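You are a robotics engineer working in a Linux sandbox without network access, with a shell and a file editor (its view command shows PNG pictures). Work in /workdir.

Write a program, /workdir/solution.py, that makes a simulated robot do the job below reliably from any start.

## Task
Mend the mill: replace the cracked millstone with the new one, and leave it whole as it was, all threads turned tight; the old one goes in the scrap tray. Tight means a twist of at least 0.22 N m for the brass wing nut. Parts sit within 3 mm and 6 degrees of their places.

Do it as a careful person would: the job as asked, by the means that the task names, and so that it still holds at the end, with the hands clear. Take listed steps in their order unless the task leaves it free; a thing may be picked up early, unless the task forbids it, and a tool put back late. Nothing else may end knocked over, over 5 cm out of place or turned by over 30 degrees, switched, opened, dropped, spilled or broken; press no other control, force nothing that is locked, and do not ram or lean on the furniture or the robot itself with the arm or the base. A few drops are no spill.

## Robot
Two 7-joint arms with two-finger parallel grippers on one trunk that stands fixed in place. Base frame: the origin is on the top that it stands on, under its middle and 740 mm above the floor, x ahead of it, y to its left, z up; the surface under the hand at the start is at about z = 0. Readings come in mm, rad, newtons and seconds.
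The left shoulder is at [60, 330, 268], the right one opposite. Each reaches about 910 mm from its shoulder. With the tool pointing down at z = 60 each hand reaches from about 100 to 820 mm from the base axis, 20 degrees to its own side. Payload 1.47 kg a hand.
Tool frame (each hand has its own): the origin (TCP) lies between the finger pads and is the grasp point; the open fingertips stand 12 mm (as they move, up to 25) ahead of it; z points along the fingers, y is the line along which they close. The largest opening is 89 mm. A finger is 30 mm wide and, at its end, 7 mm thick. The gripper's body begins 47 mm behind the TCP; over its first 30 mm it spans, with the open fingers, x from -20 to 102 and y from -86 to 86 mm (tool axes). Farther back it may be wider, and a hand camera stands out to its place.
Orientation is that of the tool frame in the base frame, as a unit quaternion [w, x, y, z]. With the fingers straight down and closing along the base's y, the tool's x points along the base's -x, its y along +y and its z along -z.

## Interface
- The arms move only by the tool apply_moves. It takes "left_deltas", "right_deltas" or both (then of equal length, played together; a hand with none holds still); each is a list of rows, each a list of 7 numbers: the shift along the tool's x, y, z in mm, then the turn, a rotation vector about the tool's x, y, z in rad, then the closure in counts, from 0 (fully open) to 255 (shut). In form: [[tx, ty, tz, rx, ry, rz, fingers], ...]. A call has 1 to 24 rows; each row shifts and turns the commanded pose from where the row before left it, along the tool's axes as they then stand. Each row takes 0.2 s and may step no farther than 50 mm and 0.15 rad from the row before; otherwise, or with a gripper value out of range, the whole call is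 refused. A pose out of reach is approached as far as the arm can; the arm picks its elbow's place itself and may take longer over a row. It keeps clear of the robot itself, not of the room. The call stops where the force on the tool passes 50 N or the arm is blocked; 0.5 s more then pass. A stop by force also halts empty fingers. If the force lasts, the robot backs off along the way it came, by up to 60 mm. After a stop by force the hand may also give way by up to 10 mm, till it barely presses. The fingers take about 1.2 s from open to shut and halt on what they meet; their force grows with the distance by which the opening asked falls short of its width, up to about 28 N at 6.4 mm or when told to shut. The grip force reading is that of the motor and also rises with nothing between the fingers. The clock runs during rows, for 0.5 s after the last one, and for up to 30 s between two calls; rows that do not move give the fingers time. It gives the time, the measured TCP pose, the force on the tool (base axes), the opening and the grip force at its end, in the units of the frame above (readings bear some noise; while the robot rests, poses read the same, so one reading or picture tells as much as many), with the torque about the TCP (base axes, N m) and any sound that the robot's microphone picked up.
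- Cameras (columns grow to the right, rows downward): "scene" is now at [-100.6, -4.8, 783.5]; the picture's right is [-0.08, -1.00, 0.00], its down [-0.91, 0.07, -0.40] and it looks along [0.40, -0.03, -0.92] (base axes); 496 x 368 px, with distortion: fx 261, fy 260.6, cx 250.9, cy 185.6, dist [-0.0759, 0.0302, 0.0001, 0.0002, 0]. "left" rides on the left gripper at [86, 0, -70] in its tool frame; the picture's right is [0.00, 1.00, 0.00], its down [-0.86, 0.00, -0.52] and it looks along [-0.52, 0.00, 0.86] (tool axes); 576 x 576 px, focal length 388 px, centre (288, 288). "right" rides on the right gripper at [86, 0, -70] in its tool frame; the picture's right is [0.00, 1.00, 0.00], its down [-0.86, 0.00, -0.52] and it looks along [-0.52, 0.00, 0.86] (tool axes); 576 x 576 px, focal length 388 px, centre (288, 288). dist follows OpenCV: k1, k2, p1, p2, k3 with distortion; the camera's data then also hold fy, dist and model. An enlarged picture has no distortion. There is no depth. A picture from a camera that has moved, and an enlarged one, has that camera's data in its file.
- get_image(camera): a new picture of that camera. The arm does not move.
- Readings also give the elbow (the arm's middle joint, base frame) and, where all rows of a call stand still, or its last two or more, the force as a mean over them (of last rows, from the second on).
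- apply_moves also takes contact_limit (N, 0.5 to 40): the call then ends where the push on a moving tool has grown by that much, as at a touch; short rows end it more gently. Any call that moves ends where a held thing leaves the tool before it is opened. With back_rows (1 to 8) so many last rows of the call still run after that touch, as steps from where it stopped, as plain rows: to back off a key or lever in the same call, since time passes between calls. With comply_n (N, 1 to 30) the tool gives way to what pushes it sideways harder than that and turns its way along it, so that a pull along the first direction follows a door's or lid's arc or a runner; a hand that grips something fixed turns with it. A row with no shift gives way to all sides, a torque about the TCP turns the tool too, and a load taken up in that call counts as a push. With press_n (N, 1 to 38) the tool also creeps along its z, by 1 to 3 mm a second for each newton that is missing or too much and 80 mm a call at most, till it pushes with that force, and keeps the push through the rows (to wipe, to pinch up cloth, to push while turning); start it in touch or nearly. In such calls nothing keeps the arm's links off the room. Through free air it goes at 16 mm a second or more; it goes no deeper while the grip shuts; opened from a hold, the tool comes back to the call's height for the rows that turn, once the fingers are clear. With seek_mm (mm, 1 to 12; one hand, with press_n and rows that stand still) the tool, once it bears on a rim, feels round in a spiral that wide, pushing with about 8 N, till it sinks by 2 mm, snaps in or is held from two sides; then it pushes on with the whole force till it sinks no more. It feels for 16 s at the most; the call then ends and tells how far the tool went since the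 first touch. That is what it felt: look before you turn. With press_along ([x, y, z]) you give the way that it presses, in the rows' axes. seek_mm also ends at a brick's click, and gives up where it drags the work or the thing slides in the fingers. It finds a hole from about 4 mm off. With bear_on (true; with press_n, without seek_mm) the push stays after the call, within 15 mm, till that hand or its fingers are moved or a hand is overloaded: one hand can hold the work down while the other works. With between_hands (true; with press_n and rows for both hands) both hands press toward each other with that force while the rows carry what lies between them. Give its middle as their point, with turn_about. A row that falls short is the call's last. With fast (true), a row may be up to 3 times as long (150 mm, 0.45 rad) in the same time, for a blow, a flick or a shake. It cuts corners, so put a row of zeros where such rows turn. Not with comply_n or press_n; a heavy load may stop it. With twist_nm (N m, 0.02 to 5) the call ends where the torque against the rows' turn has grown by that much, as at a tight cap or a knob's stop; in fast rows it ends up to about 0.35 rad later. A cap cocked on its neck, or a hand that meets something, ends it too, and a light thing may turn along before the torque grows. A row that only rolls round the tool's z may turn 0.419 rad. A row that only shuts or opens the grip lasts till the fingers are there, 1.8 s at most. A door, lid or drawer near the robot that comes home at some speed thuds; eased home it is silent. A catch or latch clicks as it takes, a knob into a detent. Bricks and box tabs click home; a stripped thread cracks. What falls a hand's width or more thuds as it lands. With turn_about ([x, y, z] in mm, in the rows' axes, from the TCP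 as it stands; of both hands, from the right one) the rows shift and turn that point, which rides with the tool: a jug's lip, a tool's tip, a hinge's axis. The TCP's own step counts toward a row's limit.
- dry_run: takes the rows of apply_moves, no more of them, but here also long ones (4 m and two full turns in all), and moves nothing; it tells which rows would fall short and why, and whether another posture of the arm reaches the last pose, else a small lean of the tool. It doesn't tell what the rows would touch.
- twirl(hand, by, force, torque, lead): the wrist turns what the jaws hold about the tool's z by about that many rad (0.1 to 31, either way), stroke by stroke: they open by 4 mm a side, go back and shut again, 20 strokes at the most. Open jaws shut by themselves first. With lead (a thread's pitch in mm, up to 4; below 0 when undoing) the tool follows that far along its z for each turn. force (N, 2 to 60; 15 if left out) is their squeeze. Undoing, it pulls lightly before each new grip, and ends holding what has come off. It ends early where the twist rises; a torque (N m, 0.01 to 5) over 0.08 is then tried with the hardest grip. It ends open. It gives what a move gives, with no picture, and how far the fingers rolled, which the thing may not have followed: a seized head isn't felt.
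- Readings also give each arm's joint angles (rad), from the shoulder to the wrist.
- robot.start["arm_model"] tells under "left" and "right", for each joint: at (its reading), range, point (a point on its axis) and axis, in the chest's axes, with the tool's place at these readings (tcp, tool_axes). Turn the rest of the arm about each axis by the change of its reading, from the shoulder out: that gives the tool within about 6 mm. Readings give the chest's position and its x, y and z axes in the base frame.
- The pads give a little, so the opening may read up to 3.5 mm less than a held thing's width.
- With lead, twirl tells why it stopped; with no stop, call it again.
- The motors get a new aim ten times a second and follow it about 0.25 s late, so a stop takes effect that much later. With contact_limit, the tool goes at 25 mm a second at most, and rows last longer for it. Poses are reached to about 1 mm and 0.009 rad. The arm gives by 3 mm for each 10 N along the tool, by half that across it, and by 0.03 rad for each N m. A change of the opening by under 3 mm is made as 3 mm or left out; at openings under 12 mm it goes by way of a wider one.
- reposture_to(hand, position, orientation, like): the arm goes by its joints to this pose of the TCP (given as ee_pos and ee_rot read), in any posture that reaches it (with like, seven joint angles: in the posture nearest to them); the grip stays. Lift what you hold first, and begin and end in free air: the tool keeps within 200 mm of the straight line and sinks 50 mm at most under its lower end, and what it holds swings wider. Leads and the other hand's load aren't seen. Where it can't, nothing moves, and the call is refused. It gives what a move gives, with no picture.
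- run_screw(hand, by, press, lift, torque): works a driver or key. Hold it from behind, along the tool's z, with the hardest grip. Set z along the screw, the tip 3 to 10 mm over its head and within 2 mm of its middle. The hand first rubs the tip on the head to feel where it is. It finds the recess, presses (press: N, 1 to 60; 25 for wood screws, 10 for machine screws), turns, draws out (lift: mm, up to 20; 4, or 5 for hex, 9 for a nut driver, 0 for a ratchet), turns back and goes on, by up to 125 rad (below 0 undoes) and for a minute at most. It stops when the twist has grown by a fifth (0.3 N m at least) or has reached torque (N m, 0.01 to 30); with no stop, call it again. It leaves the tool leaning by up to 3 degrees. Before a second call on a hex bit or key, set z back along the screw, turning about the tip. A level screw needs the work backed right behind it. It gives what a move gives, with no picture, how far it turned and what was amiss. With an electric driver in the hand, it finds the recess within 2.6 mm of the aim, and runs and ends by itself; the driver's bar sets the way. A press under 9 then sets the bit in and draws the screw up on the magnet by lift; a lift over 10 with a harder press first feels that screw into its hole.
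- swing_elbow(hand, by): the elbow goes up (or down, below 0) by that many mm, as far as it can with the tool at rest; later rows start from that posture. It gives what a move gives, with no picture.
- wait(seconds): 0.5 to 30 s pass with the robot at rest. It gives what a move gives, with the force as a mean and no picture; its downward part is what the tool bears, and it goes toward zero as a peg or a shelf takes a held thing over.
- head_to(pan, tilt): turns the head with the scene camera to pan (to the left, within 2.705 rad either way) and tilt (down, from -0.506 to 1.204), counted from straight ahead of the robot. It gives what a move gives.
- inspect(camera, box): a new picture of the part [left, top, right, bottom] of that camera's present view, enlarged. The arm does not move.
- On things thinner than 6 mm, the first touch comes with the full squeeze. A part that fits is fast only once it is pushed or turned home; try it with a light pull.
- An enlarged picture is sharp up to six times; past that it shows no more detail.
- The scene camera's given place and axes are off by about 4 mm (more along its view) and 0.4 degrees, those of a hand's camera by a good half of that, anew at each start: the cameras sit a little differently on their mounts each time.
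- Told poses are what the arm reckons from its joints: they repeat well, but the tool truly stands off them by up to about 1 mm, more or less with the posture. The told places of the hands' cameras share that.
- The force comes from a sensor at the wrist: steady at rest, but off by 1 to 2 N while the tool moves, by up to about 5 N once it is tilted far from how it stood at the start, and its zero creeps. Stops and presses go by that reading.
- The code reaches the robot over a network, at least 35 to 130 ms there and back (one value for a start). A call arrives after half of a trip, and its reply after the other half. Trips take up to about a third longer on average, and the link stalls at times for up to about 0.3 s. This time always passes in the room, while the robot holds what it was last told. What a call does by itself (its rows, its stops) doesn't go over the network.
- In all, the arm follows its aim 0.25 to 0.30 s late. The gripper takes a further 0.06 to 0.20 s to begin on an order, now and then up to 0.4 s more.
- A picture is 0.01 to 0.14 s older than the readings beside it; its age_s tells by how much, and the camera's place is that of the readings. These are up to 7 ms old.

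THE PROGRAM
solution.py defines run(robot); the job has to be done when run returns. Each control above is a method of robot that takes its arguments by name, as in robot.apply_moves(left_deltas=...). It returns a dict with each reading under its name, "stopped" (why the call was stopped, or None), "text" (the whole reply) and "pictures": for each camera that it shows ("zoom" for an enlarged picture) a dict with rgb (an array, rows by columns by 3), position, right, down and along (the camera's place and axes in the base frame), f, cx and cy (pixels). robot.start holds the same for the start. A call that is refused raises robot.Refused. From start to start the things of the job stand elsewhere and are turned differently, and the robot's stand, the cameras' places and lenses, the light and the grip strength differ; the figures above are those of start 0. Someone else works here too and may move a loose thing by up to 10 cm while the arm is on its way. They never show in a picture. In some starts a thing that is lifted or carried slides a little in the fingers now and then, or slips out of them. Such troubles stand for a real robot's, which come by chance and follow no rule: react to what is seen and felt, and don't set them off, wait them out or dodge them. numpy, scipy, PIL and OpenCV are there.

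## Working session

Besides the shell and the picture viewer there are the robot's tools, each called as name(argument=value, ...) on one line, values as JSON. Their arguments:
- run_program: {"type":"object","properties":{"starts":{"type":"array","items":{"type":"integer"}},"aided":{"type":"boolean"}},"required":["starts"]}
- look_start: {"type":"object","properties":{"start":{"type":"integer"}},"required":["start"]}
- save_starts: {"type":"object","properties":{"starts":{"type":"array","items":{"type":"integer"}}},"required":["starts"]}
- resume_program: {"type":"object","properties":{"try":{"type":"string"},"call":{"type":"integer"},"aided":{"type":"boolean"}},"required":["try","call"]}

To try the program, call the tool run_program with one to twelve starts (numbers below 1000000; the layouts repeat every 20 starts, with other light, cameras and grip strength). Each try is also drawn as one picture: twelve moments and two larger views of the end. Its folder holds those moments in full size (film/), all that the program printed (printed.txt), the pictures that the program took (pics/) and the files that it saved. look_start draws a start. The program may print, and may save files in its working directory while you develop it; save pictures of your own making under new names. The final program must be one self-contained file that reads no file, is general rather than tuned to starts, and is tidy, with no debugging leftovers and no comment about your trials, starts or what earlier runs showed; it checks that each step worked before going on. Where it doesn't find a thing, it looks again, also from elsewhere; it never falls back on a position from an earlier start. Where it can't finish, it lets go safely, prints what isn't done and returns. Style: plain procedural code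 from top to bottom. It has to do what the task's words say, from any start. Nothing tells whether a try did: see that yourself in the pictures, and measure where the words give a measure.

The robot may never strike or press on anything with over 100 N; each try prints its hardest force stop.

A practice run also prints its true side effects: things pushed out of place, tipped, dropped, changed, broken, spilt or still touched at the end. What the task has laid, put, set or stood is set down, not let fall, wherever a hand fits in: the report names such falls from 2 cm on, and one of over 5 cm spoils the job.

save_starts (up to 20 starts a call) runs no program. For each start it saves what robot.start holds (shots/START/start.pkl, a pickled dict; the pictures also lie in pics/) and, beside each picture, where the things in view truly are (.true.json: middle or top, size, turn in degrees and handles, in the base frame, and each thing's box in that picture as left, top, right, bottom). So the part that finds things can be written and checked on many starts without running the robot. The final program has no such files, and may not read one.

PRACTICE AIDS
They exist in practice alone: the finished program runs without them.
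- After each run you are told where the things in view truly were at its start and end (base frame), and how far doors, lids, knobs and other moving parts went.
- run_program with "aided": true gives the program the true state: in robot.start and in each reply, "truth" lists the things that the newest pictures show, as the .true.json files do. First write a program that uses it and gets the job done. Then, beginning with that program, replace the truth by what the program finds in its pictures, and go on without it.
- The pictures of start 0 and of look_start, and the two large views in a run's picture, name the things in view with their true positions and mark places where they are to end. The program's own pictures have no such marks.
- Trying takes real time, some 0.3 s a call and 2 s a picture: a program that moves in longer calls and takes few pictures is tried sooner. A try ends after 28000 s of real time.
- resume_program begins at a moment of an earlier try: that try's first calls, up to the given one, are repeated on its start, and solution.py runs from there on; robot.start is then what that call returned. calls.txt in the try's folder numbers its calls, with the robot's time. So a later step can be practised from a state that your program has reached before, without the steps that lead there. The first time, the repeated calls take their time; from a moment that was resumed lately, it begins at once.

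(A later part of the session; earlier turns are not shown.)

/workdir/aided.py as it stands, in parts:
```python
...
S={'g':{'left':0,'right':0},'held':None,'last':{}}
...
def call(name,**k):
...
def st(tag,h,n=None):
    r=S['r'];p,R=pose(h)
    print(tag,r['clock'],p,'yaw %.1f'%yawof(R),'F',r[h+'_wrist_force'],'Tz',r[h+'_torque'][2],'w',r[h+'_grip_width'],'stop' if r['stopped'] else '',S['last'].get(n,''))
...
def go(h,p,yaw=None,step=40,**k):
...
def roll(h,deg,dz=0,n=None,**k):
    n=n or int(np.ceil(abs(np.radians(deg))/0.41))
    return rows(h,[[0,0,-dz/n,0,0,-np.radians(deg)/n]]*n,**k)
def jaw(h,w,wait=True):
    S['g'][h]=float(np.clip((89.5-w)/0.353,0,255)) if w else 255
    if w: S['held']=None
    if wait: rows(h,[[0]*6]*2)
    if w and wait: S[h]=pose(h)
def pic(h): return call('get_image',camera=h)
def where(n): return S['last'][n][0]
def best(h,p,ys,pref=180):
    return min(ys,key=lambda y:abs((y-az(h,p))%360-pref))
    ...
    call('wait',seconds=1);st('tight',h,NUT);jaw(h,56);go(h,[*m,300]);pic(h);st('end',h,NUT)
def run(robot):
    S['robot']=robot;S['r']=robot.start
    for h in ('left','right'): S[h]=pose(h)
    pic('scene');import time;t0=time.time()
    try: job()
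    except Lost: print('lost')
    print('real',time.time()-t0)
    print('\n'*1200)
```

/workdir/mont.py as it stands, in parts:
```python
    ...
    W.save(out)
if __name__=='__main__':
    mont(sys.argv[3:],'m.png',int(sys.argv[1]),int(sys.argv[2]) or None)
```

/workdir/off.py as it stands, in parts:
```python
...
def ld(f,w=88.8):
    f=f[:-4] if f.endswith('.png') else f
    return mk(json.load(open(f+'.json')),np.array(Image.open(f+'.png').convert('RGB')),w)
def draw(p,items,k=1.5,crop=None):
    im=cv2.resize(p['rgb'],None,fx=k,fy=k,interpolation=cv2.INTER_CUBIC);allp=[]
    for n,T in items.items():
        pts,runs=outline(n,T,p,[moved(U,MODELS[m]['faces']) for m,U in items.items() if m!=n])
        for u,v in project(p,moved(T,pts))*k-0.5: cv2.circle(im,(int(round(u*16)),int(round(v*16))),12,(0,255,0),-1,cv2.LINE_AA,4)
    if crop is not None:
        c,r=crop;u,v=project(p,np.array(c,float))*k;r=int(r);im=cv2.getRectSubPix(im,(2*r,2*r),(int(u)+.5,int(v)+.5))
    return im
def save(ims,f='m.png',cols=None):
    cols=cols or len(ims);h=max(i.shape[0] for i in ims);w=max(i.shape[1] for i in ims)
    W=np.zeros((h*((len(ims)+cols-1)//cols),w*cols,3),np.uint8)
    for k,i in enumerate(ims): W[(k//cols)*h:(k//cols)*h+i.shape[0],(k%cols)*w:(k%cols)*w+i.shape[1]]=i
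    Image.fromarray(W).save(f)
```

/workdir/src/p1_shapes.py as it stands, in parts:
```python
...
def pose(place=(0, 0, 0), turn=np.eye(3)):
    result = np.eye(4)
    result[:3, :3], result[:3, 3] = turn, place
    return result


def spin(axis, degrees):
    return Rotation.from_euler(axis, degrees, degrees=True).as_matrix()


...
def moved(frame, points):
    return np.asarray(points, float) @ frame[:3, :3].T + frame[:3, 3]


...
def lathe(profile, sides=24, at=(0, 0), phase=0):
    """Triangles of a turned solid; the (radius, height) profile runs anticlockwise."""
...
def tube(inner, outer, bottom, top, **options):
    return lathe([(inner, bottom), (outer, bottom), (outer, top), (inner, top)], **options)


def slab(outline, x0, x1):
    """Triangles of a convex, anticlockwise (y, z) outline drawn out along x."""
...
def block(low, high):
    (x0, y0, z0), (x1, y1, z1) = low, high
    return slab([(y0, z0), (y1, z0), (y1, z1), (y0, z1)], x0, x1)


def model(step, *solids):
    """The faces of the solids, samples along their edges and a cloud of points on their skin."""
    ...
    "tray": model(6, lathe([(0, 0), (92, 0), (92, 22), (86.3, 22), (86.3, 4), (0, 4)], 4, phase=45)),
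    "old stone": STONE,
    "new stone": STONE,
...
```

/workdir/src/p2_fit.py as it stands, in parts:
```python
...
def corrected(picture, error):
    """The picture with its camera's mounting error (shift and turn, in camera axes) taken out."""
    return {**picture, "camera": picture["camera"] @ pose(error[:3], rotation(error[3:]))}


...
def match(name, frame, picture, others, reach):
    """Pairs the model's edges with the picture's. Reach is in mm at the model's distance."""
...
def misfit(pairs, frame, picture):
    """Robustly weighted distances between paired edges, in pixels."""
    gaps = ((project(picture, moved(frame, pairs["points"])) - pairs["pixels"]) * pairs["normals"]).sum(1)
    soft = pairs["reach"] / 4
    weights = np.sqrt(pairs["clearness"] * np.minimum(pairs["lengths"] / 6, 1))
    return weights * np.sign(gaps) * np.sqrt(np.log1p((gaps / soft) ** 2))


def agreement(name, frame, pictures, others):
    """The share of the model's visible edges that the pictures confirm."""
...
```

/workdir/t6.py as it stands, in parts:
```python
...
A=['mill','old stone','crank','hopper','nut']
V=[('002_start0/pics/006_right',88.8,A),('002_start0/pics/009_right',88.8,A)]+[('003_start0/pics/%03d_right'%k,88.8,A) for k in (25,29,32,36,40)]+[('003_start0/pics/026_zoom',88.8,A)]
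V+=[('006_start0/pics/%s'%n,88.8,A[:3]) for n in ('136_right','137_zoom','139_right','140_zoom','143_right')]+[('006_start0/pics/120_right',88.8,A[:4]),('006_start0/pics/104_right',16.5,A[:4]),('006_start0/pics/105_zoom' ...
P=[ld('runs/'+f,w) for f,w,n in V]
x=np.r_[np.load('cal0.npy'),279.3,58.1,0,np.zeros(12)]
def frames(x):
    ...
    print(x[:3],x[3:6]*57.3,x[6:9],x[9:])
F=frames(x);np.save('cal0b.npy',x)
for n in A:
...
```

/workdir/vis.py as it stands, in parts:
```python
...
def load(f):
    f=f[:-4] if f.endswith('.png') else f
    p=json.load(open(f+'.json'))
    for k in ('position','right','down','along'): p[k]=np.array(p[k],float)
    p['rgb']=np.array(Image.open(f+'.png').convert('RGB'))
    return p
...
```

View /workdir/m.png

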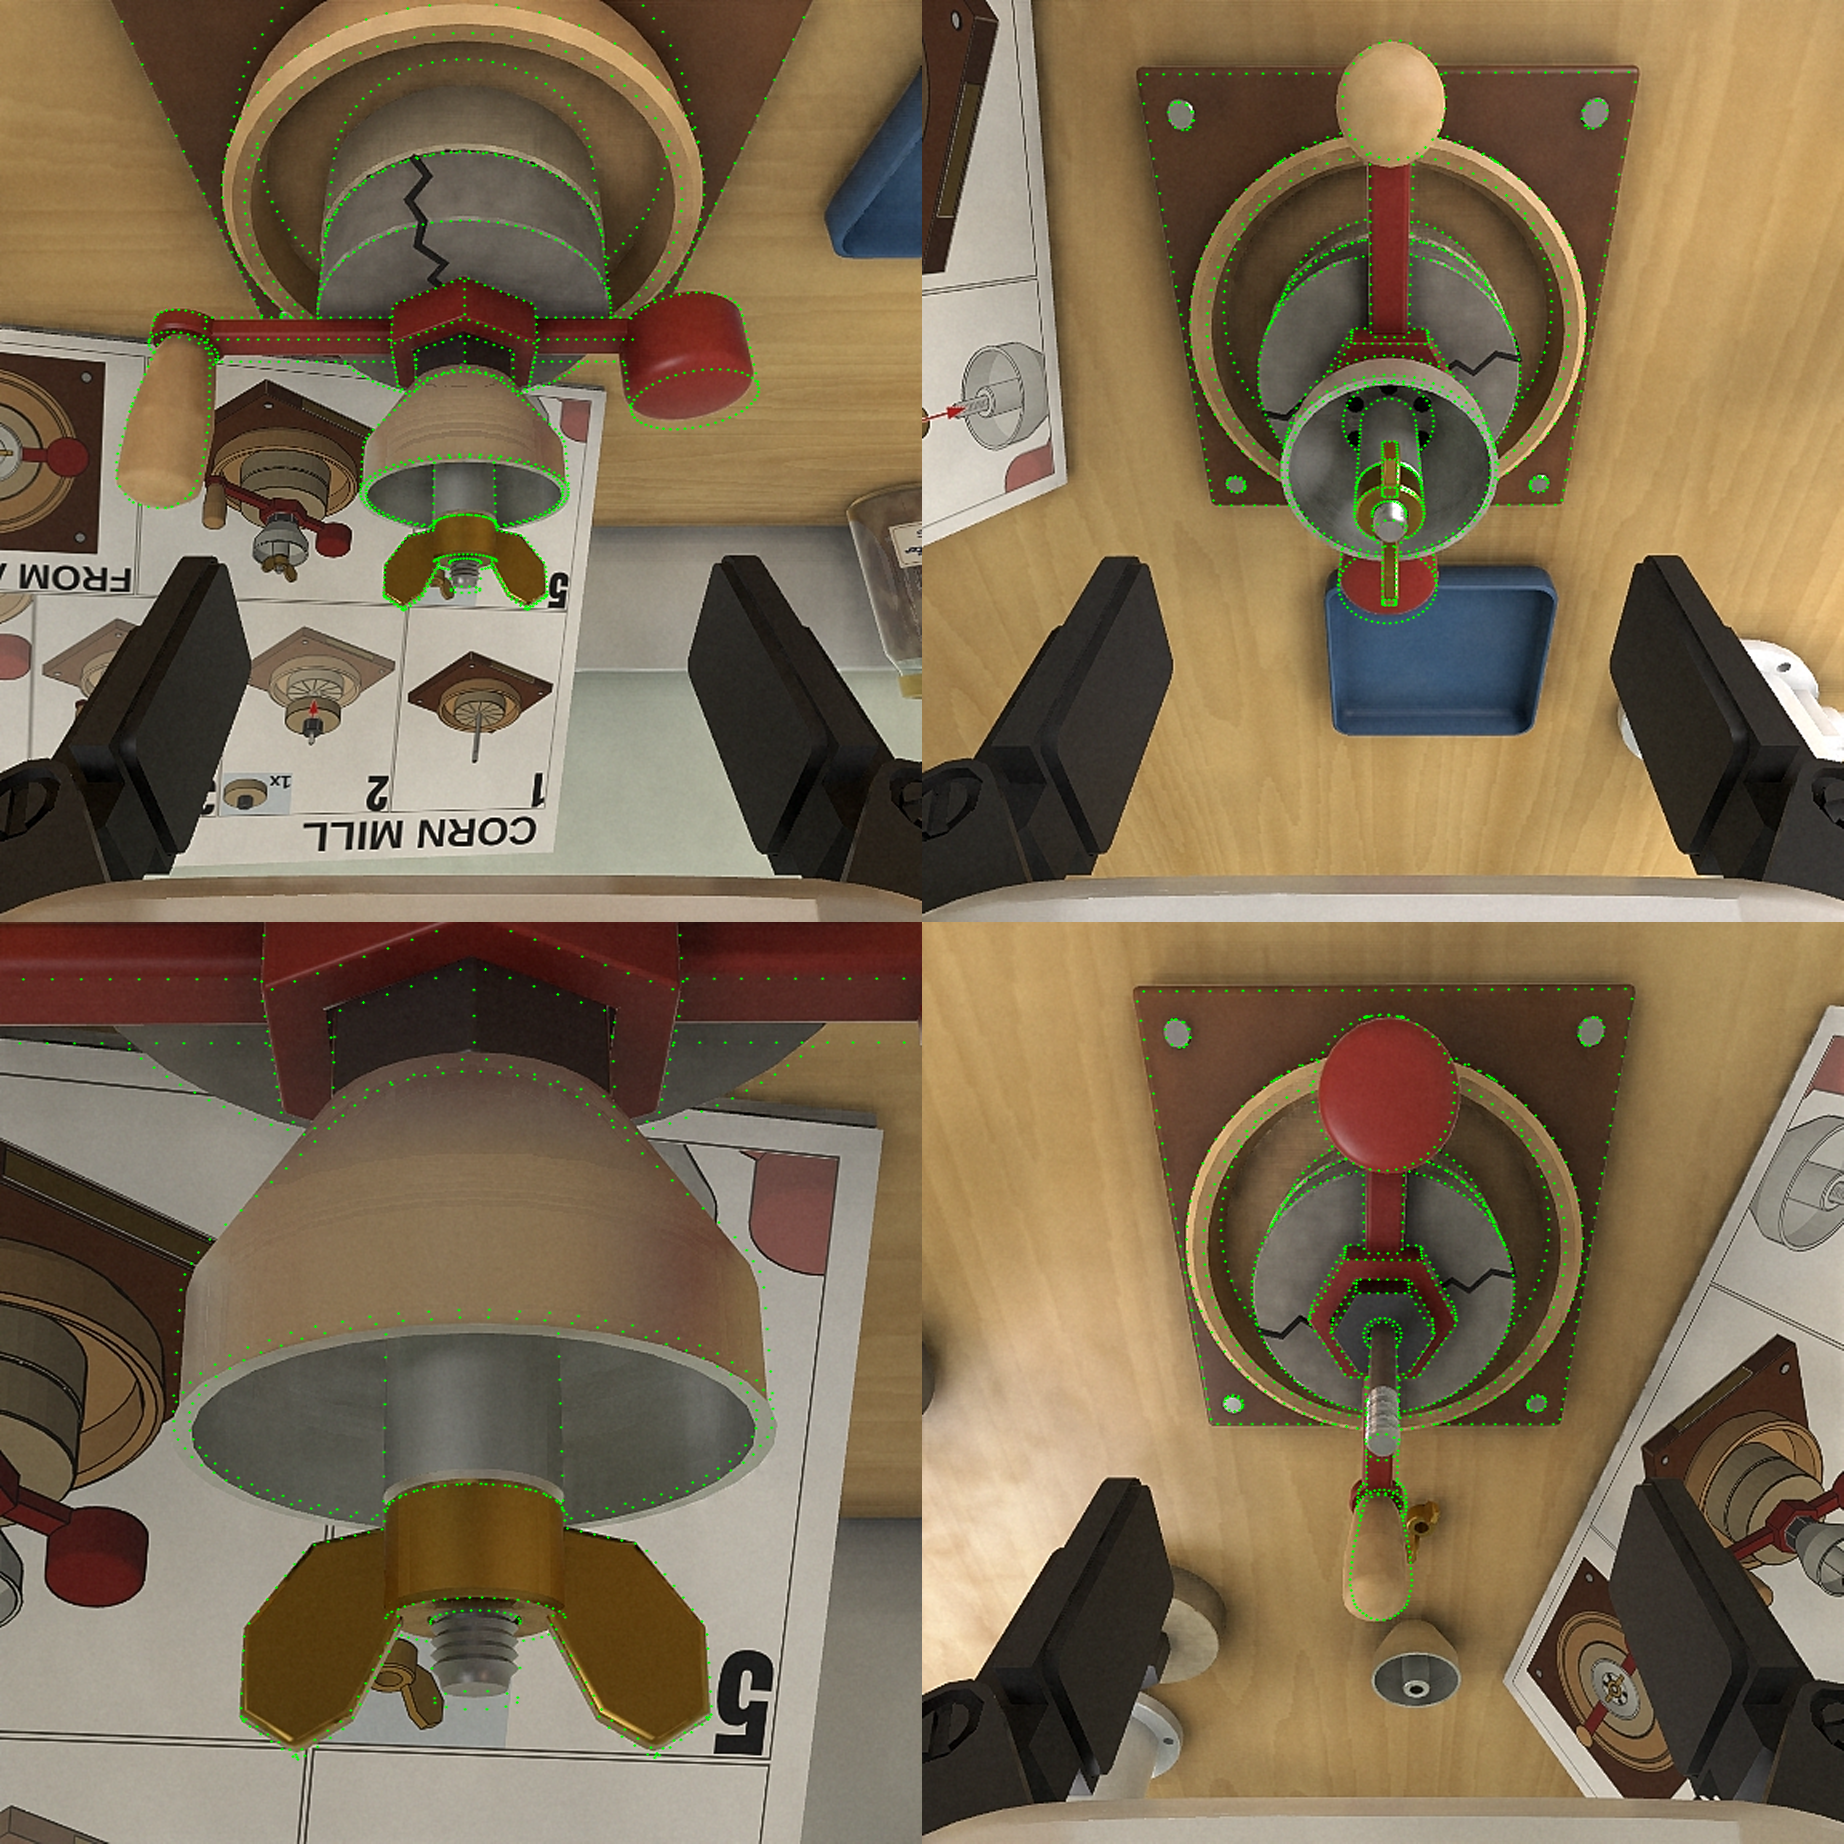

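```bash
cd /workdir; cat > t7.py <<'E'
from off import *
from scipy.spatial import cKDTree
import sys,os
def rect(profile,hx,hy):
    f=lathe([(r*2**.5,z) for r,z in profile],4,phase=45)
    return f+np.sign(f.round(6))*[0,hy-hx,0]
D=dict(px=90,py=95,pz=18,pr=2.5,b0=73,b1=76.4,bz=47,b2=74,b3=70,b3z=41,b4=66,bf=25,sr=45,sz=55.2,scr=4.7,scz=19.2,tipr=3,tipz=161.5,
 r=44.9,z0=0.1,z1=23.4,hr=16.1,hz=47.6,
 ci=16.8,co=24.1,cz=13.6,aw=6,az=7.5,wy=68,wr=18,wz=26,wc=4,ey=-86,er=10,ez=8.4,h0=7.5,h1=10.5,h2=11,h3=9.3,hz4=58,
 o0=15,o1=28.4,oz1=19.5,o2=28.6,oz=33.2,o3=27.2,tr=8.4,tz=39.7,fz=2,
 nr=8.3,nz=10.3,nb=4.1,wt=1.6,a1=1.9,a2=15.5,a3=3.7,a4=21,a5=11.5,a6=19.3,a7=16,a8=22.6,a9=11.5,a10=19.5,a11=7,a12=11)
def build(n,d):
    g=type('o',(),d)
    if n=='mill':
        k=g.pr
        return model(6,rect([(0,0),(g.px,0),(g.px,g.pz-k),(g.px-.27*k,g.pz-.27*k),(g.px-k,g.pz),(0,g.pz)],g.px,g.py) if 0 else rect([(0,0),(g.px,0),(g.px,g.pz),(0,g.pz)],g.px,g.py),
          lathe([(0,17),(g.b0,17),(g.b1,g.bz),(g.b2,g.bz),(g.b3,g.b3z),(g.b4,g.bf),(0,g.bf)],48),tube(0,g.sr,g.bf,g.sz,sides=40),
          lathe([(0,55),(4,55),(4,g.tipz-1.5),(g.tipr,g.tipz),(0,g.tipz)],12),*[tube(0,g.scr,18,g.scz,sides=10,at=(x,y)) for x in (-75,75) for y in (-80,80)])
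    if n=='old stone': return model(3,tube(4.7,g.r,g.z0,g.z1,sides=40),tube(0,g.hr,g.z1,g.hz,sides=6))
    if n=='crank': return model(3,tube(g.ci,g.co,0,g.cz,sides=6),block((-g.aw,-78,0),(g.aw,-21,g.az)),block((-g.aw,21,0),(g.aw,52,g.az)),
       lathe([(0,0),(g.wr,0),(g.wr,g.wz-g.wc),(g.wr-.3*g.wc,g.wz-.3*g.wc),(g.wr-g.wc,g.wz),(0,g.wz)],24,(0,g.wy)),tube(0,g.er,0,g.ez,sides=16,at=(0,g.ey)),
       lathe([(0,8),(g.h0,8),(g.h1,30),(g.h2,46),(g.h3,53),(6,g.hz4-1),(0,g.hz4)],16,(0,g.ey)))
    if n=='hopper': return model(2.5,lathe([(4.7,0),(g.o0,0),(g.o1,g.oz1),(g.o2,g.oz),(g.o3,g.oz),(g.o3,20),(13,g.fz),(g.tr,g.fz),(g.tr,g.tz),(4.7,g.tz)]))
    W=slab([(8,g.a1),(g.a2,g.a3),(g.a4,g.a5),(g.a4,g.a6),(g.a7,g.a8),(g.a9,g.a10),(g.a11,g.a12)],-g.wt,g.wt)
    return model(1.5,tube(g.nb,g.nr,0,g.nz,sides=16),W,W*[-1,-1,1])
A=['mill','old stone','crank','hopper','nut']
V=[('002_start0/pics/006_right',88.8,A),('002_start0/pics/009_right',88.8,A)]+[('003_start0/pics/%03d_right'%k,88.8,A) for k in (25,29,32,36,40)]+[('003_start0/pics/026_zoom',88.8,A)]
V+=[('006_start0/pics/%s'%n,88.8,A[:3]) for n in ('136_right','137_zoom','139_right','140_zoom','143_right')]+[('006_start0/pics/120_right',88.8,A[:4]),('006_start0/pics/104_right',16.5,A[:4]),('006_start0/pics/105_zoom',16.5,A[:4])]
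P=[ld('runs/'+f,w) for f,w,n in V]
x=np.r_[np.load('cal0.npy'),279.3,58.1,0,np.zeros(12)]
K=list(D);D0=dict(D)
def frames(x):
    F={'mill':pose([x[6],x[7],0],spin('z',x[8]))}
    for k,n in enumerate(A[1:]): F[n]=F['mill']@pose([x[9+3*k],x[10+3*k],SEAT[n]],spin('z',x[11+3*k]))
    return F
if __name__=='__main__':
  own={n:[k for k in K if (lambda a,b:a['faces'].shape!=b['faces'].shape or abs(a['faces']-b['faces']).max()>0)(build(n,D),build(n,{**D,k:D[k]+.01}))] for n in A}
  for reach in (3,2,1.5,1,1,1):
    dP={}
    for n in A:
        MODELS[n]=build(n,D);p0=MODELS[n]['points'];dP[n]=np.zeros((len(K),)+p0.shape)
        for k in own[n]:
            for e in (.004,-.004):
                p1=build(n,{**D,k:D[k]+e})['points']
                if p1.shape==p0.shape and abs(p1-p0).max()<.02: dP[n][K.index(k)]=(p1-p0)/e;break
    F=frames(x);M=[]
    for p,(f,w,ns) in zip(P,V):
        for n in ns:
            m=match(n,F[n],corrected(p,x[:6]),[moved(F[o],MODELS[o]['faces']) for o in ns if o!=n],reach)
            if m: M.append((n,p,m,dP[n][:,cKDTree(MODELS[n]['points']).query(m['points'])[1]]))
    dv=np.array([D[k]-D0[k] for k in K])
    def res(y):
        x=y[:21];F=frames(x);return np.concatenate([misfit({**m,'points':m['points']+np.tensordot(y[21:],d,1)},F[n],corrected(p,x[:6])) for n,p,m,d in M]+[x[9:]/0.1,(y[21:]+dv)/1.0])
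    y=least_squares(res,np.r_[x,0*dv],method='lm',x_scale=np.r_[1,1,1,.003,.003,.003,np.ones(15+len(K))],max_nfev=500).x
    x=y[:21];D={k:D[k]+v for k,v in zip(K,y[21:])}
    print(x[:3],x[3:6]*57.3,x[6:9],x[9:])
  print({k:round(float(v),2) for k,v in D.items()})
  for n in A: MODELS[n]=build(n,D)
  F=frames(x);np.save('cal0b.npy',x)
  for n in A:
    print(n,np.array([agreement(n,F[n],[corrected(p,x[:6])],[moved(F[o],MODELS[o]['faces']) for o in ns if o!=n]) for p,(f,w,ns) in zip(P,V) if n in ns]))
  save([draw(corrected(P[i],x[:6]),{n:F[n] for n in V[i][2]},1.6) for i in (2,4,7,1)],cols=2)
E
time python t7.py
```

```text
[-0.79  1.64 -6.43] [ 0.15 -0.29  0.28] [279.6   58.47  -0.21] [-0.03 -0.02 -0.01  0.07 -0.08 -0.28  0.04  0.12 -0.    0.06  0.05 -0.02]
[-0.54  1.44 -6.24] [ 0.14 -0.34  0.28] [279.63  58.55  -0.23] [-0.02 -0.   -0.04  0.1  -0.08 -0.31  0.06  0.12 -0.01  0.08  0.05 -0.02]
[-0.49  1.36 -6.45] [ 0.11 -0.35  0.28] [279.62  58.54  -0.23] [-0.    0.01 -0.06  0.17 -0.06 -0.26  0.1   0.13 -0.    0.11  0.07 -0.03]
[-0.44  1.49 -6.39] [ 0.15 -0.37  0.28] [279.62  58.55  -0.24] [-0.02  0.   -0.07  0.2  -0.06 -0.24  0.07  0.11 -0.    0.14  0.05 -0.06]
[-0.42  1.42 -6.48] [ 0.12 -0.37  0.29] [279.61  58.55  -0.25] [-0.02 -0.   -0.07  0.22 -0.04 -0.22  0.07  0.11 -0.    0.15  0.05 -0.08]
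[-0.42  1.42 -6.5 ] [ 0.11 -0.37  0.29] [279.61  58.55  -0.26] [-0.02 -0.   -0.07  0.23 -0.04 -0.21  0.07  0.11 -0.    0.15  0.05 -0.08]
{'px': 89.68, 'py': 94.51, 'pz': 15.65, 'pr': 2.5, 'b0': 72.08, 'b1': 76.07, 'bz': 47.53, 'b2': 72.86, 'b3': 73.0, 'b3z': 49.47, 'b4': 66.39, 'bf': 25.08, 'sr': 45.0, 'sz': 55.28, 'scr': 4.79, 'scz': 18.62, 'tipr': 3.29, 'tipz': 160.56, 'r': 45.02, 'z0': -0.66, 'z1': 22.71, 'hr': 16.08, 'hz': 47.08, 'ci': 17.22, 'co': 24.16, 'cz': 13.16, 'aw': 5.8, 'az': 4.89, 'wy': 66.94, 'wr': 18.22, 'wz': 21.96, 'wc': 0.07, 'ey': -84.98, 'er': 10.78, 'ez': 8.68, 'h0': 8.48, 'h1': 11.2, 'h2': 11.36, 'h3': 11.03, 'hz4': 57.53, 'o0': 16.87, 'o1': 28.05, 'oz1': 19.1, 'o2': 28.86, 'oz': 33.24, 'o3': 26.84, 'tr': 8.41, 'tz': 39.46, 'fz': -0.4, 'nr': 8.37, 'nz': 9.99, 'nb': 3.99, 'wt': 1.71, 'a1': 1.73, 'a2': 14.91, 'a3': 3.39, 'a4': 20.79, 'a5': 11.29, 'a6': 18.69, 'a7': 15.96, 'a8': 21.92, 'a9': 11.8, 'a10': 19.36, 'a11': 6.88, 'a12': 11.05}
mill [0.7  0.54 0.54 0.58 0.66 0.64 0.65 0.71 0.67 0.63 0.64 0.6  0.61 0.47 0.5  0.73]
old stone [0.65 0.68 0.73 0.56 0.74 0.55 0.62 0.77 0.67 0.81 0.7  0.81 0.81 0.6  0.51 0.43]
crank [0.51 0.65 0.69 0.6  0.74 0.66 0.55 0.78 0.39 0.48 0.4  0.49 0.41 0.56 0.45 0.37]
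hopper [0.62 0.72 0.66 0.73 0.79 0.64 0.84 0.77 0.67 0.69 0.84]
nut [0.69 0.67 0.69 0.75 0.65 0.67 0.72 0.82]
real	2m21.578s
user	2m24.568s
sys	0m0.722s
```

View /workdir/m.png

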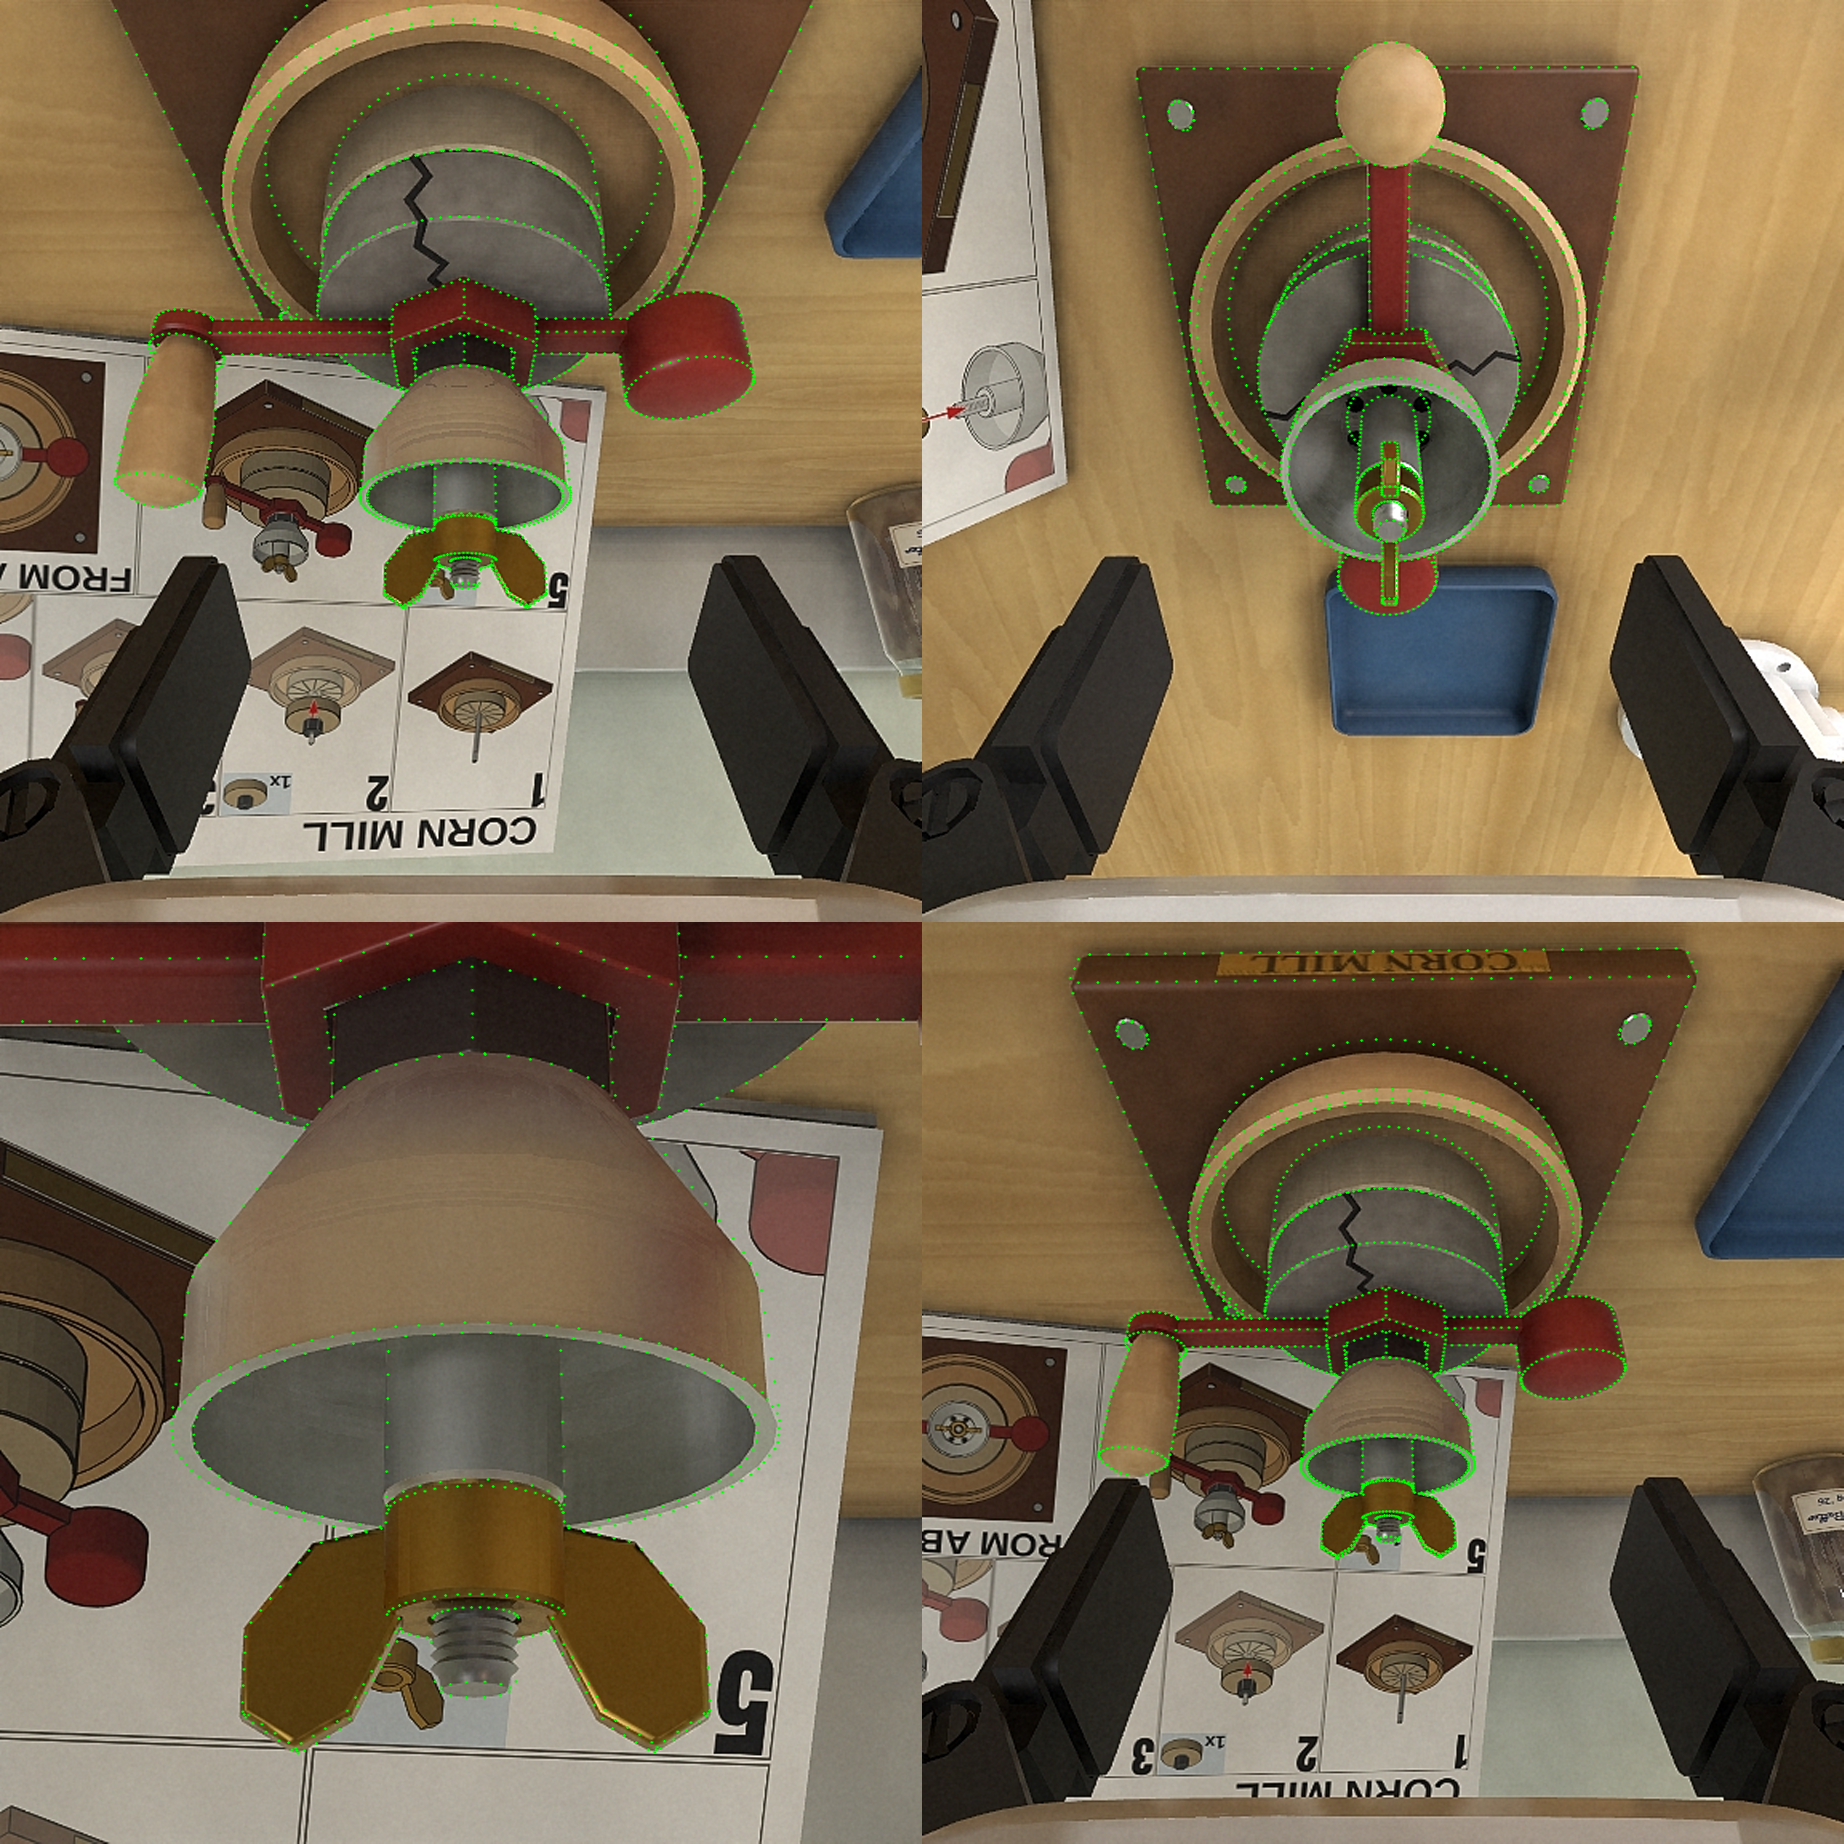

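```bash
cd /workdir; python - <<'E'
s=open('t7.py').read()
a=s.index('D=dict(');b=s.index('def build')
s=s[:a]+'''D=dict(px=89.7,py=94.6,pz=16.4,pr=2.5,b0=69.5,b1=76.1,bz=48.2,b2=73,b2z=50.2,b3=67.7,b3z=48.5,b4=63,bf=30,sr=45,sz=56,scr=4.8,scz=19.4,tipr=3.2,tipz=161.4,
 r=45,z0=0.1,z1=23.45,hr=16.1,hz=47.85,
 ci=17.2,co=24.2,cz=13.9,aw=5.8,az=6,wy=67,wr=18.2,wz=24.5,wc=4,ey=-85,er=10.8,ez=9.3,h0=8.5,h1=11.2,h2=11.4,h3=10.3,hz4=58,
 o0=16.5,o1=28.2,oz1=20,o2=28.7,oz=34,o3=26.9,tr=8.4,tz=40.1,fz=2,
 nr=8.4,nz=10.75,nb=4.0,wt=1.7,a1=2.5,a2=14.9,a3=4.15,a4=20.8,a5=12,a6=19.4,a7=16,a8=22.7,a9=11.8,a10=20.1,a11=6.9,a12=11.8)
'''+s[b:]
s=s.replace('(g.b2,g.bz)','(g.b2,g.b2z)').replace("(y[21:]+dv)/1.0]","(y[21:]+dv)/np.array([.02 if k in ('hz','sz','a8','tz','r') else .1 if k in ('wc','fz','h3') else 1 for k in K])]").replace("x=np.r_[np.load('cal0.npy'),279.3,58.1,0,np.zeros(12)]","x=np.load('cal0b.npy');x[2]-=.7").replace('(3,2,1.5,1,1,1)','(2.5,1.5,1,1)')
open('t7.py','w').write(s)
E
(python t7.py > t7.out 2>&1 &) ; cp solution.py solution_aided_backup.py; tail -12 runs/012_start2/calls.txt | cut -c1-200; tail -22 runs/012_start2/printed.txt | head -0; grep -v '^$' runs/012_start2/printed.txt | tail -14 | cut -c1-220
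python - <<'E'
s=open('/workdir/aided.py').read()
a=s.index('def run(robot)')
s=s[:a]+'''def run(robot):
    S['robot']=robot;S['r']=robot.start
    for h in ('left','right'): S[h]=pose(h)
    h='left';p=pose(h)[0];pic(h);N='brass wing nut';print(p,S['last'][N]);m=where(N)[:2]
    y=best(h,m,[S['last'][N][1],S['last'][N][1]+180],270)
    jaw(h,56);go(h,[*m,230],y);go(h,[*m,171],y);jaw(h,0);st('grip',h,N)
    for i in range(22):
        r=roll(h,-5,n=1);r=call('wait',seconds=0.5);st('step',h,N)
    jaw(h,56);go(h,[*m,230]);pic(h);st('end',h,N)
'''
open('/workdir/solution.py','w').write(s)
E
```

```text
226 418.1 s apply_moves
227 419.9 s apply_moves
228 423.0 s apply_moves
229 424.6 s apply_moves
230 426.8 s apply_moves
231 427.6 s apply_moves
232 429.6 s apply_moves
233 431.0 s apply_moves
234 432.6 s wait
235 434.5 s apply_moves
236 435.9 s apply_moves
237 436.0 s get_image
crank 267.9 [329.9 -39.2 259.6] yaw 119.9 F [0.1, 0.3, -0.9] Tz 0.01 w 59.5  (array([329., -46., 109.]), -91.0, 0)
grip 279.0 [500.9 180.3  48.8] yaw 90.2 F [-1.0, 0.1, 2.3] Tz 0.0 w 53.0  (array([501., 180.,  20.]), -90.0, 0)
in 289.0 [330.7 -40.5 152.9] yaw 90.2 F [-0.4, -0.1, 0.0] Tz 0.01 w 53.0 stop (array([330., -40., 124.]), -90.0, 0)
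hopper 292.0 [328.9 -39.7 259.9] yaw 90.3 F [-0.4, -0.3, -0.8] Tz 0.01 w 79.6  (array([330., -40., 124.]), -90.0, 0)
grip 303.9 [500.5 290.5  26.8] yaw -111.2 F [-0.4, -0.4, -0.4] Tz 0.0 w 16.7  (array([500., 290.,  12.]), 69.0, 0)
in 312.7 [330.1 -39.7 178.3] yaw -90.2 F [-0.2, 0.1, -0.3] Tz 0.01 w 16.7 stop (array([330., -40., 163.]), 90.0, 0)
screw 315.9 [329.9 -39.9 178. ] yaw 90.0 F [-0.5, -0.5, -0.1] Tz 0.04 w 16.7  (array([330., -40., 162.]), -89.0, 0)
screw 325.4 [330.2 -39.9 176.7] yaw 89.9 F [-0.1, 0.5, 2.2] Tz 0.05 w 16.7  (array([330., -40., 162.]), 91.0, 0)
screw 423.0 [330.2 -40.7 170.3] yaw 89.8 F [-0.8, -2.4, 2.0] Tz 0.07 w 16.7  (array([330., -40., 156.]), 86.0, 0)
   STOP stopped in row 5 (left hand): the torque grew by the amount asked; the commanded pose is now the measured one
screw 431.0 [329.9 -40.3 169.6] yaw -132.5 F [-0.5, 0.2, -0.8] Tz -0.11 w 16.7 stop (array([330., -40., 155.]), 57.0, 0)
tight 432.6 [329.9 -40.3 169.6] yaw -132.5 F [-0.6, 1.1, 0.1] Tz -0.08 w 16.7  (array([330., -40., 155.]), 57.0, 0)
end 435.9 [331.  -38.8 300. ] yaw -132.4 F [1.0, 0.1, -0.6] Tz 0.02 w 55.8  (array([330., -40., 155.]), 57.0, 0)
real 694.6594820022583
```

resume_program(try="runs/012_start2", call=237, aided=true)

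```text
start 2: the program ran to its end; ended at 491 s after 52 calls; force stops 0; side effects: none; picture: runs/013_start2/film.png
truly, at the start (base frame, mm): new millstone middle [331.0, -303.0, 24.0], turned -38.0 degrees; mill crank middle [330.0, -45.0, 109.0], turned -90.0 degrees; mill hopper middle [330.0, -40.0, 124.0], turned -90.0 degrees; brass wing nut middle [330.0, -40.0, 155.0], turned -90.0 degrees; cracked millstone middle [330.0, -40.0, 80.0], turned -90.0 degrees; scrap tray top [300.0, 170.0, 4.0], turned -90.0 degrees; scrap tray middle [300.0, 170.0, 11.0], turned -90.0 degrees; corn mill leaflet middle [577.0, -253.0, 133.0], turned -100.0 degrees
truly, at the end (base frame, mm): new millstone middle [329.0, -40.0, 80.0], turned 30.0 degrees; mill crank middle [329.0, -46.0, 109.0], turned -91.0 degrees; mill hopper middle [330.0, -40.0, 124.0], turned -90.0 degrees; brass wing nut middle [330.0, -40.0, 155.0], turned 8.0 degrees; cracked millstone middle [299.0, 171.0, 28.0], turned -90.0 degrees; scrap tray top [300.0, 170.0, 4.0], turned -90.0 degrees; scrap tray middle [300.0, 170.0, 11.0], turned -90.0 degrees; corn mill leaflet middle [577.0, -253.0, 133.0], turned -100.0 degrees
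-40.2 170.9] yaw -133.1 F [-0.5, -0.3, 0.3] Tz 0.02 w 16.7  (array([330., -40., 155.]), 57.0, 0)
step 447.2 [329.8 -40.1 170.8] yaw -138.2 F [-0.4, -0.5, -0.5] Tz -0.05 w 16.3  (array([330., -40., 155.]), 57.0, 0)
step 449.1 [329.8 -40.2 170.8] yaw -142.8 F [-0.8, -0.9, -0.3] Tz 0.03 w 16.0  (array([330., -40., 155.]), 57.0, 0)
step 451.1 [329.9 -40.1 170.8] yaw -146.8 F [-0.7, -0.8, -0.3] Tz 0.5 w 16.3  (array([330., -40., 155.]), 56.0, 0)
step 453.0 [329.9 -40.1 170.8] yaw -151.8 F [-0.9, -1.7, -0.4] Tz 0.58 w 16.7  (array([330., -40., 155.]), 51.0, 0)
step 454.9 [329.9 -40.  170.8] yaw -156.6 F [-1.0, -1.2, 0.0] Tz 0.85 w 16.7  (array([330., -40., 155.]), 47.0, 0)
step 456.9 [329.9 -40.  170.8] yaw -161.5 F [-0.4, -0.5, -0.7] Tz 0.98 w 16.7  (array([330., -40., 155.]), 42.0, 0)
step 458.8 [330.  -40.  170.8] yaw -166.3 F [-0.6, -1.2, -0.5] Tz 1.01 w 17.3  (array([330., -40., 155.]), 38.0, 0)
step 460.8 [330.6 -39.7 170.9] yaw -171.3 F [-0.6, 2.6, 0.3] Tz 1.05 w 19.0  (array([330., -40., 155.]), 36.0, 0)
step 462.7 [330.3 -40.  170.9] yaw -176.2 F [-1.2, 3.3, 0.4] Tz 1.09 w 20.4  (array([330., -40., 155.]), 33.0, 0)
step 465.4 [330.1 -40.1 170.9] yaw 178.9 F [-1.4, -1.6, 0.1] Tz 1.01 w 21.8  (array([330., -40., 155.]), 29.0, 0)
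step 468.1 [330.6 -39.9 171. ] yaw 173.9 F [2.0, 1.3, -0.1] Tz 1.06 w 23.1  (array([330., -40., 155.]), 26.0, 0)
step 470.0 [330.1 -40.1 171. ] yaw 169.0 F [2.0, 1.5, -0.2] Tz 1.16 w 24.5  (array([330., -40., 155.]), 23.0, 0)
step 472.0 [329.6 -40.1 171. ] yaw 164.0 F [-0.1, -1.3, -0.7] Tz 1.21 w 25.8  (array([330., -40., 155.]), 20.0, 0)
step 473.9 [329.9 -40.  171.1] yaw 159.3 F [0.6, -1.6, -0.3] Tz 1.2 w 27.2  (array([330., -40., 155.]), 17.0, 0)
step 475.9 [330.3 -40.  171.1] yaw 154.2 F [-1.1, 2.4, -0.6] Tz 1.31 w 28.6  (array([330., -40., 155.]), 13.0, 0)
step 477.8 [327.1 -39.6 171. ] yaw 148.4 F [-4.7, 5.3, -0.3] Tz 1.02 w 29.2  (array([330., -40., 155.]), 12.0, 0)
step 479.8 [326.3 -38.6 171. ] yaw 143.7 F [-7.7, 7.1, 0.4] Tz 0.97 w 30.3  (array([330., -40., 155.]), 11.0, 0)
step 481.8 [325.2 -37.6 170.7] yaw 138.5 F [-10.1, 10.0, 2.2] Tz 0.94 w 32.0  (array([330., -40., 155.]), 10.0, 0)
step 483.7 [324.4 -36.4 170.8] yaw 133.3 F [-12.0, 13.8, 3.7] Tz 0.93 w 33.3  (array([330., -40., 155.]), 9.0, 0)
step 485.6 [323.6 -35.  170.5] yaw 128.3 F [-13.9, 16.1, 5.2] Tz 0.89 w 34.0  (array([330., -40., 155.]), 8.0, 0)
end 490.6 [340.6 -46.6 232.5] yaw 126.9 F [-0.6, -0.7, -0.4] Tz 0.0 w 55.8  (array([330., -40., 155.]), 8.0, 0)
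```

```bash
cd /workdir; grep -i -E "heard|crack|text" runs/013_start2/printed.txt | head; cat t7.out
```

```text
[-0.43  1.64 -6.6 ] [ 0.16 -0.37  0.32] [279.64  58.57  -0.28] [-0.02  0.02 -0.03  0.16 -0.05 -0.28  0.07  0.11  0.    0.09 -0.01 -0.02]
[-0.45  1.58 -6.46] [ 0.15 -0.37  0.3 ] [279.63  58.55  -0.26] [-0.02  0.01 -0.07  0.19 -0.07 -0.27  0.09  0.11  0.    0.12  0.02 -0.03]
[-0.42  1.55 -6.53] [ 0.14 -0.37  0.29] [279.61  58.54  -0.26] [-0.02  0.01 -0.08  0.23 -0.05 -0.25  0.07  0.11 -0.    0.15  0.03 -0.03]
[-0.42  1.54 -6.54] [ 0.14 -0.37  0.28] [279.61  58.54  -0.25] [-0.02  0.02 -0.08  0.24 -0.05 -0.24  0.07  0.11 -0.01  0.16  0.04 -0.02]
{'px': 89.69, 'py': 94.52, 'pz': 15.67, 'pr': 2.5, 'b0': 67.77, 'b1': 76.07, 'bz': 47.53, 'b2': 73.0, 'b2z': 49.53, 'b3': 68.0, 'b3z': 47.49, 'b4': 61.9, 'bf': 29.69, 'sr': 45.25, 'sz': 55.99, 'scr': 4.79, 'scz': 18.66, 'tipr': 3.32, 'tipz': 160.62, 'r': 45.01, 'z0': -0.64, 'z1': 22.77, 'hr': 16.05, 'hz': 47.84, 'ci': 17.2, 'co': 24.14, 'cz': 13.21, 'aw': 5.76, 'az': 4.94, 'wy': 67.06, 'wr': 18.71, 'wz': 23.94, 'wc': 3.75, 'ey': -84.88, 'er': 10.77, 'ez': 8.79, 'h0': 8.55, 'h1': 11.15, 'h2': 11.54, 'h3': 10.87, 'hz4': 57.69, 'o0': 16.83, 'o1': 28.04, 'oz1': 19.2, 'o2': 28.85, 'oz': 33.32, 'o3': 26.83, 'tr': 8.5, 'tz': 40.09, 'fz': 1.87, 'nr': 8.31, 'nz': 10.14, 'nb': 3.95, 'wt': 1.55, 'a1': 1.75, 'a2': 14.93, 'a3': 3.36, 'a4': 20.82, 'a5': 11.32, 'a6': 18.8, 'a7': 15.77, 'a8': 22.69, 'a9': 11.84, 'a10': 19.31, 'a11': 6.88, 'a12': 11.26}
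mill [0.73 0.6  0.65 0.59 0.7  0.67 0.68 0.71 0.75 0.75 0.7  0.71 0.71 0.49 0.53 0.85]
old stone [0.65 0.66 0.72 0.56 0.74 0.55 0.62 0.76 0.69 0.83 0.67 0.8  0.74 0.6  0.51 0.43]
crank [0.53 0.67 0.66 0.55 0.7  0.57 0.51 0.78 0.39 0.48 0.42 0.48 0.41 0.53 0.45 0.36]
hopper [0.59 0.72 0.65 0.72 0.77 0.62 0.82 0.75 0.67 0.67 0.82]
nut [0.68 0.68 0.67 0.72 0.68 0.67 0.72 0.82]
```

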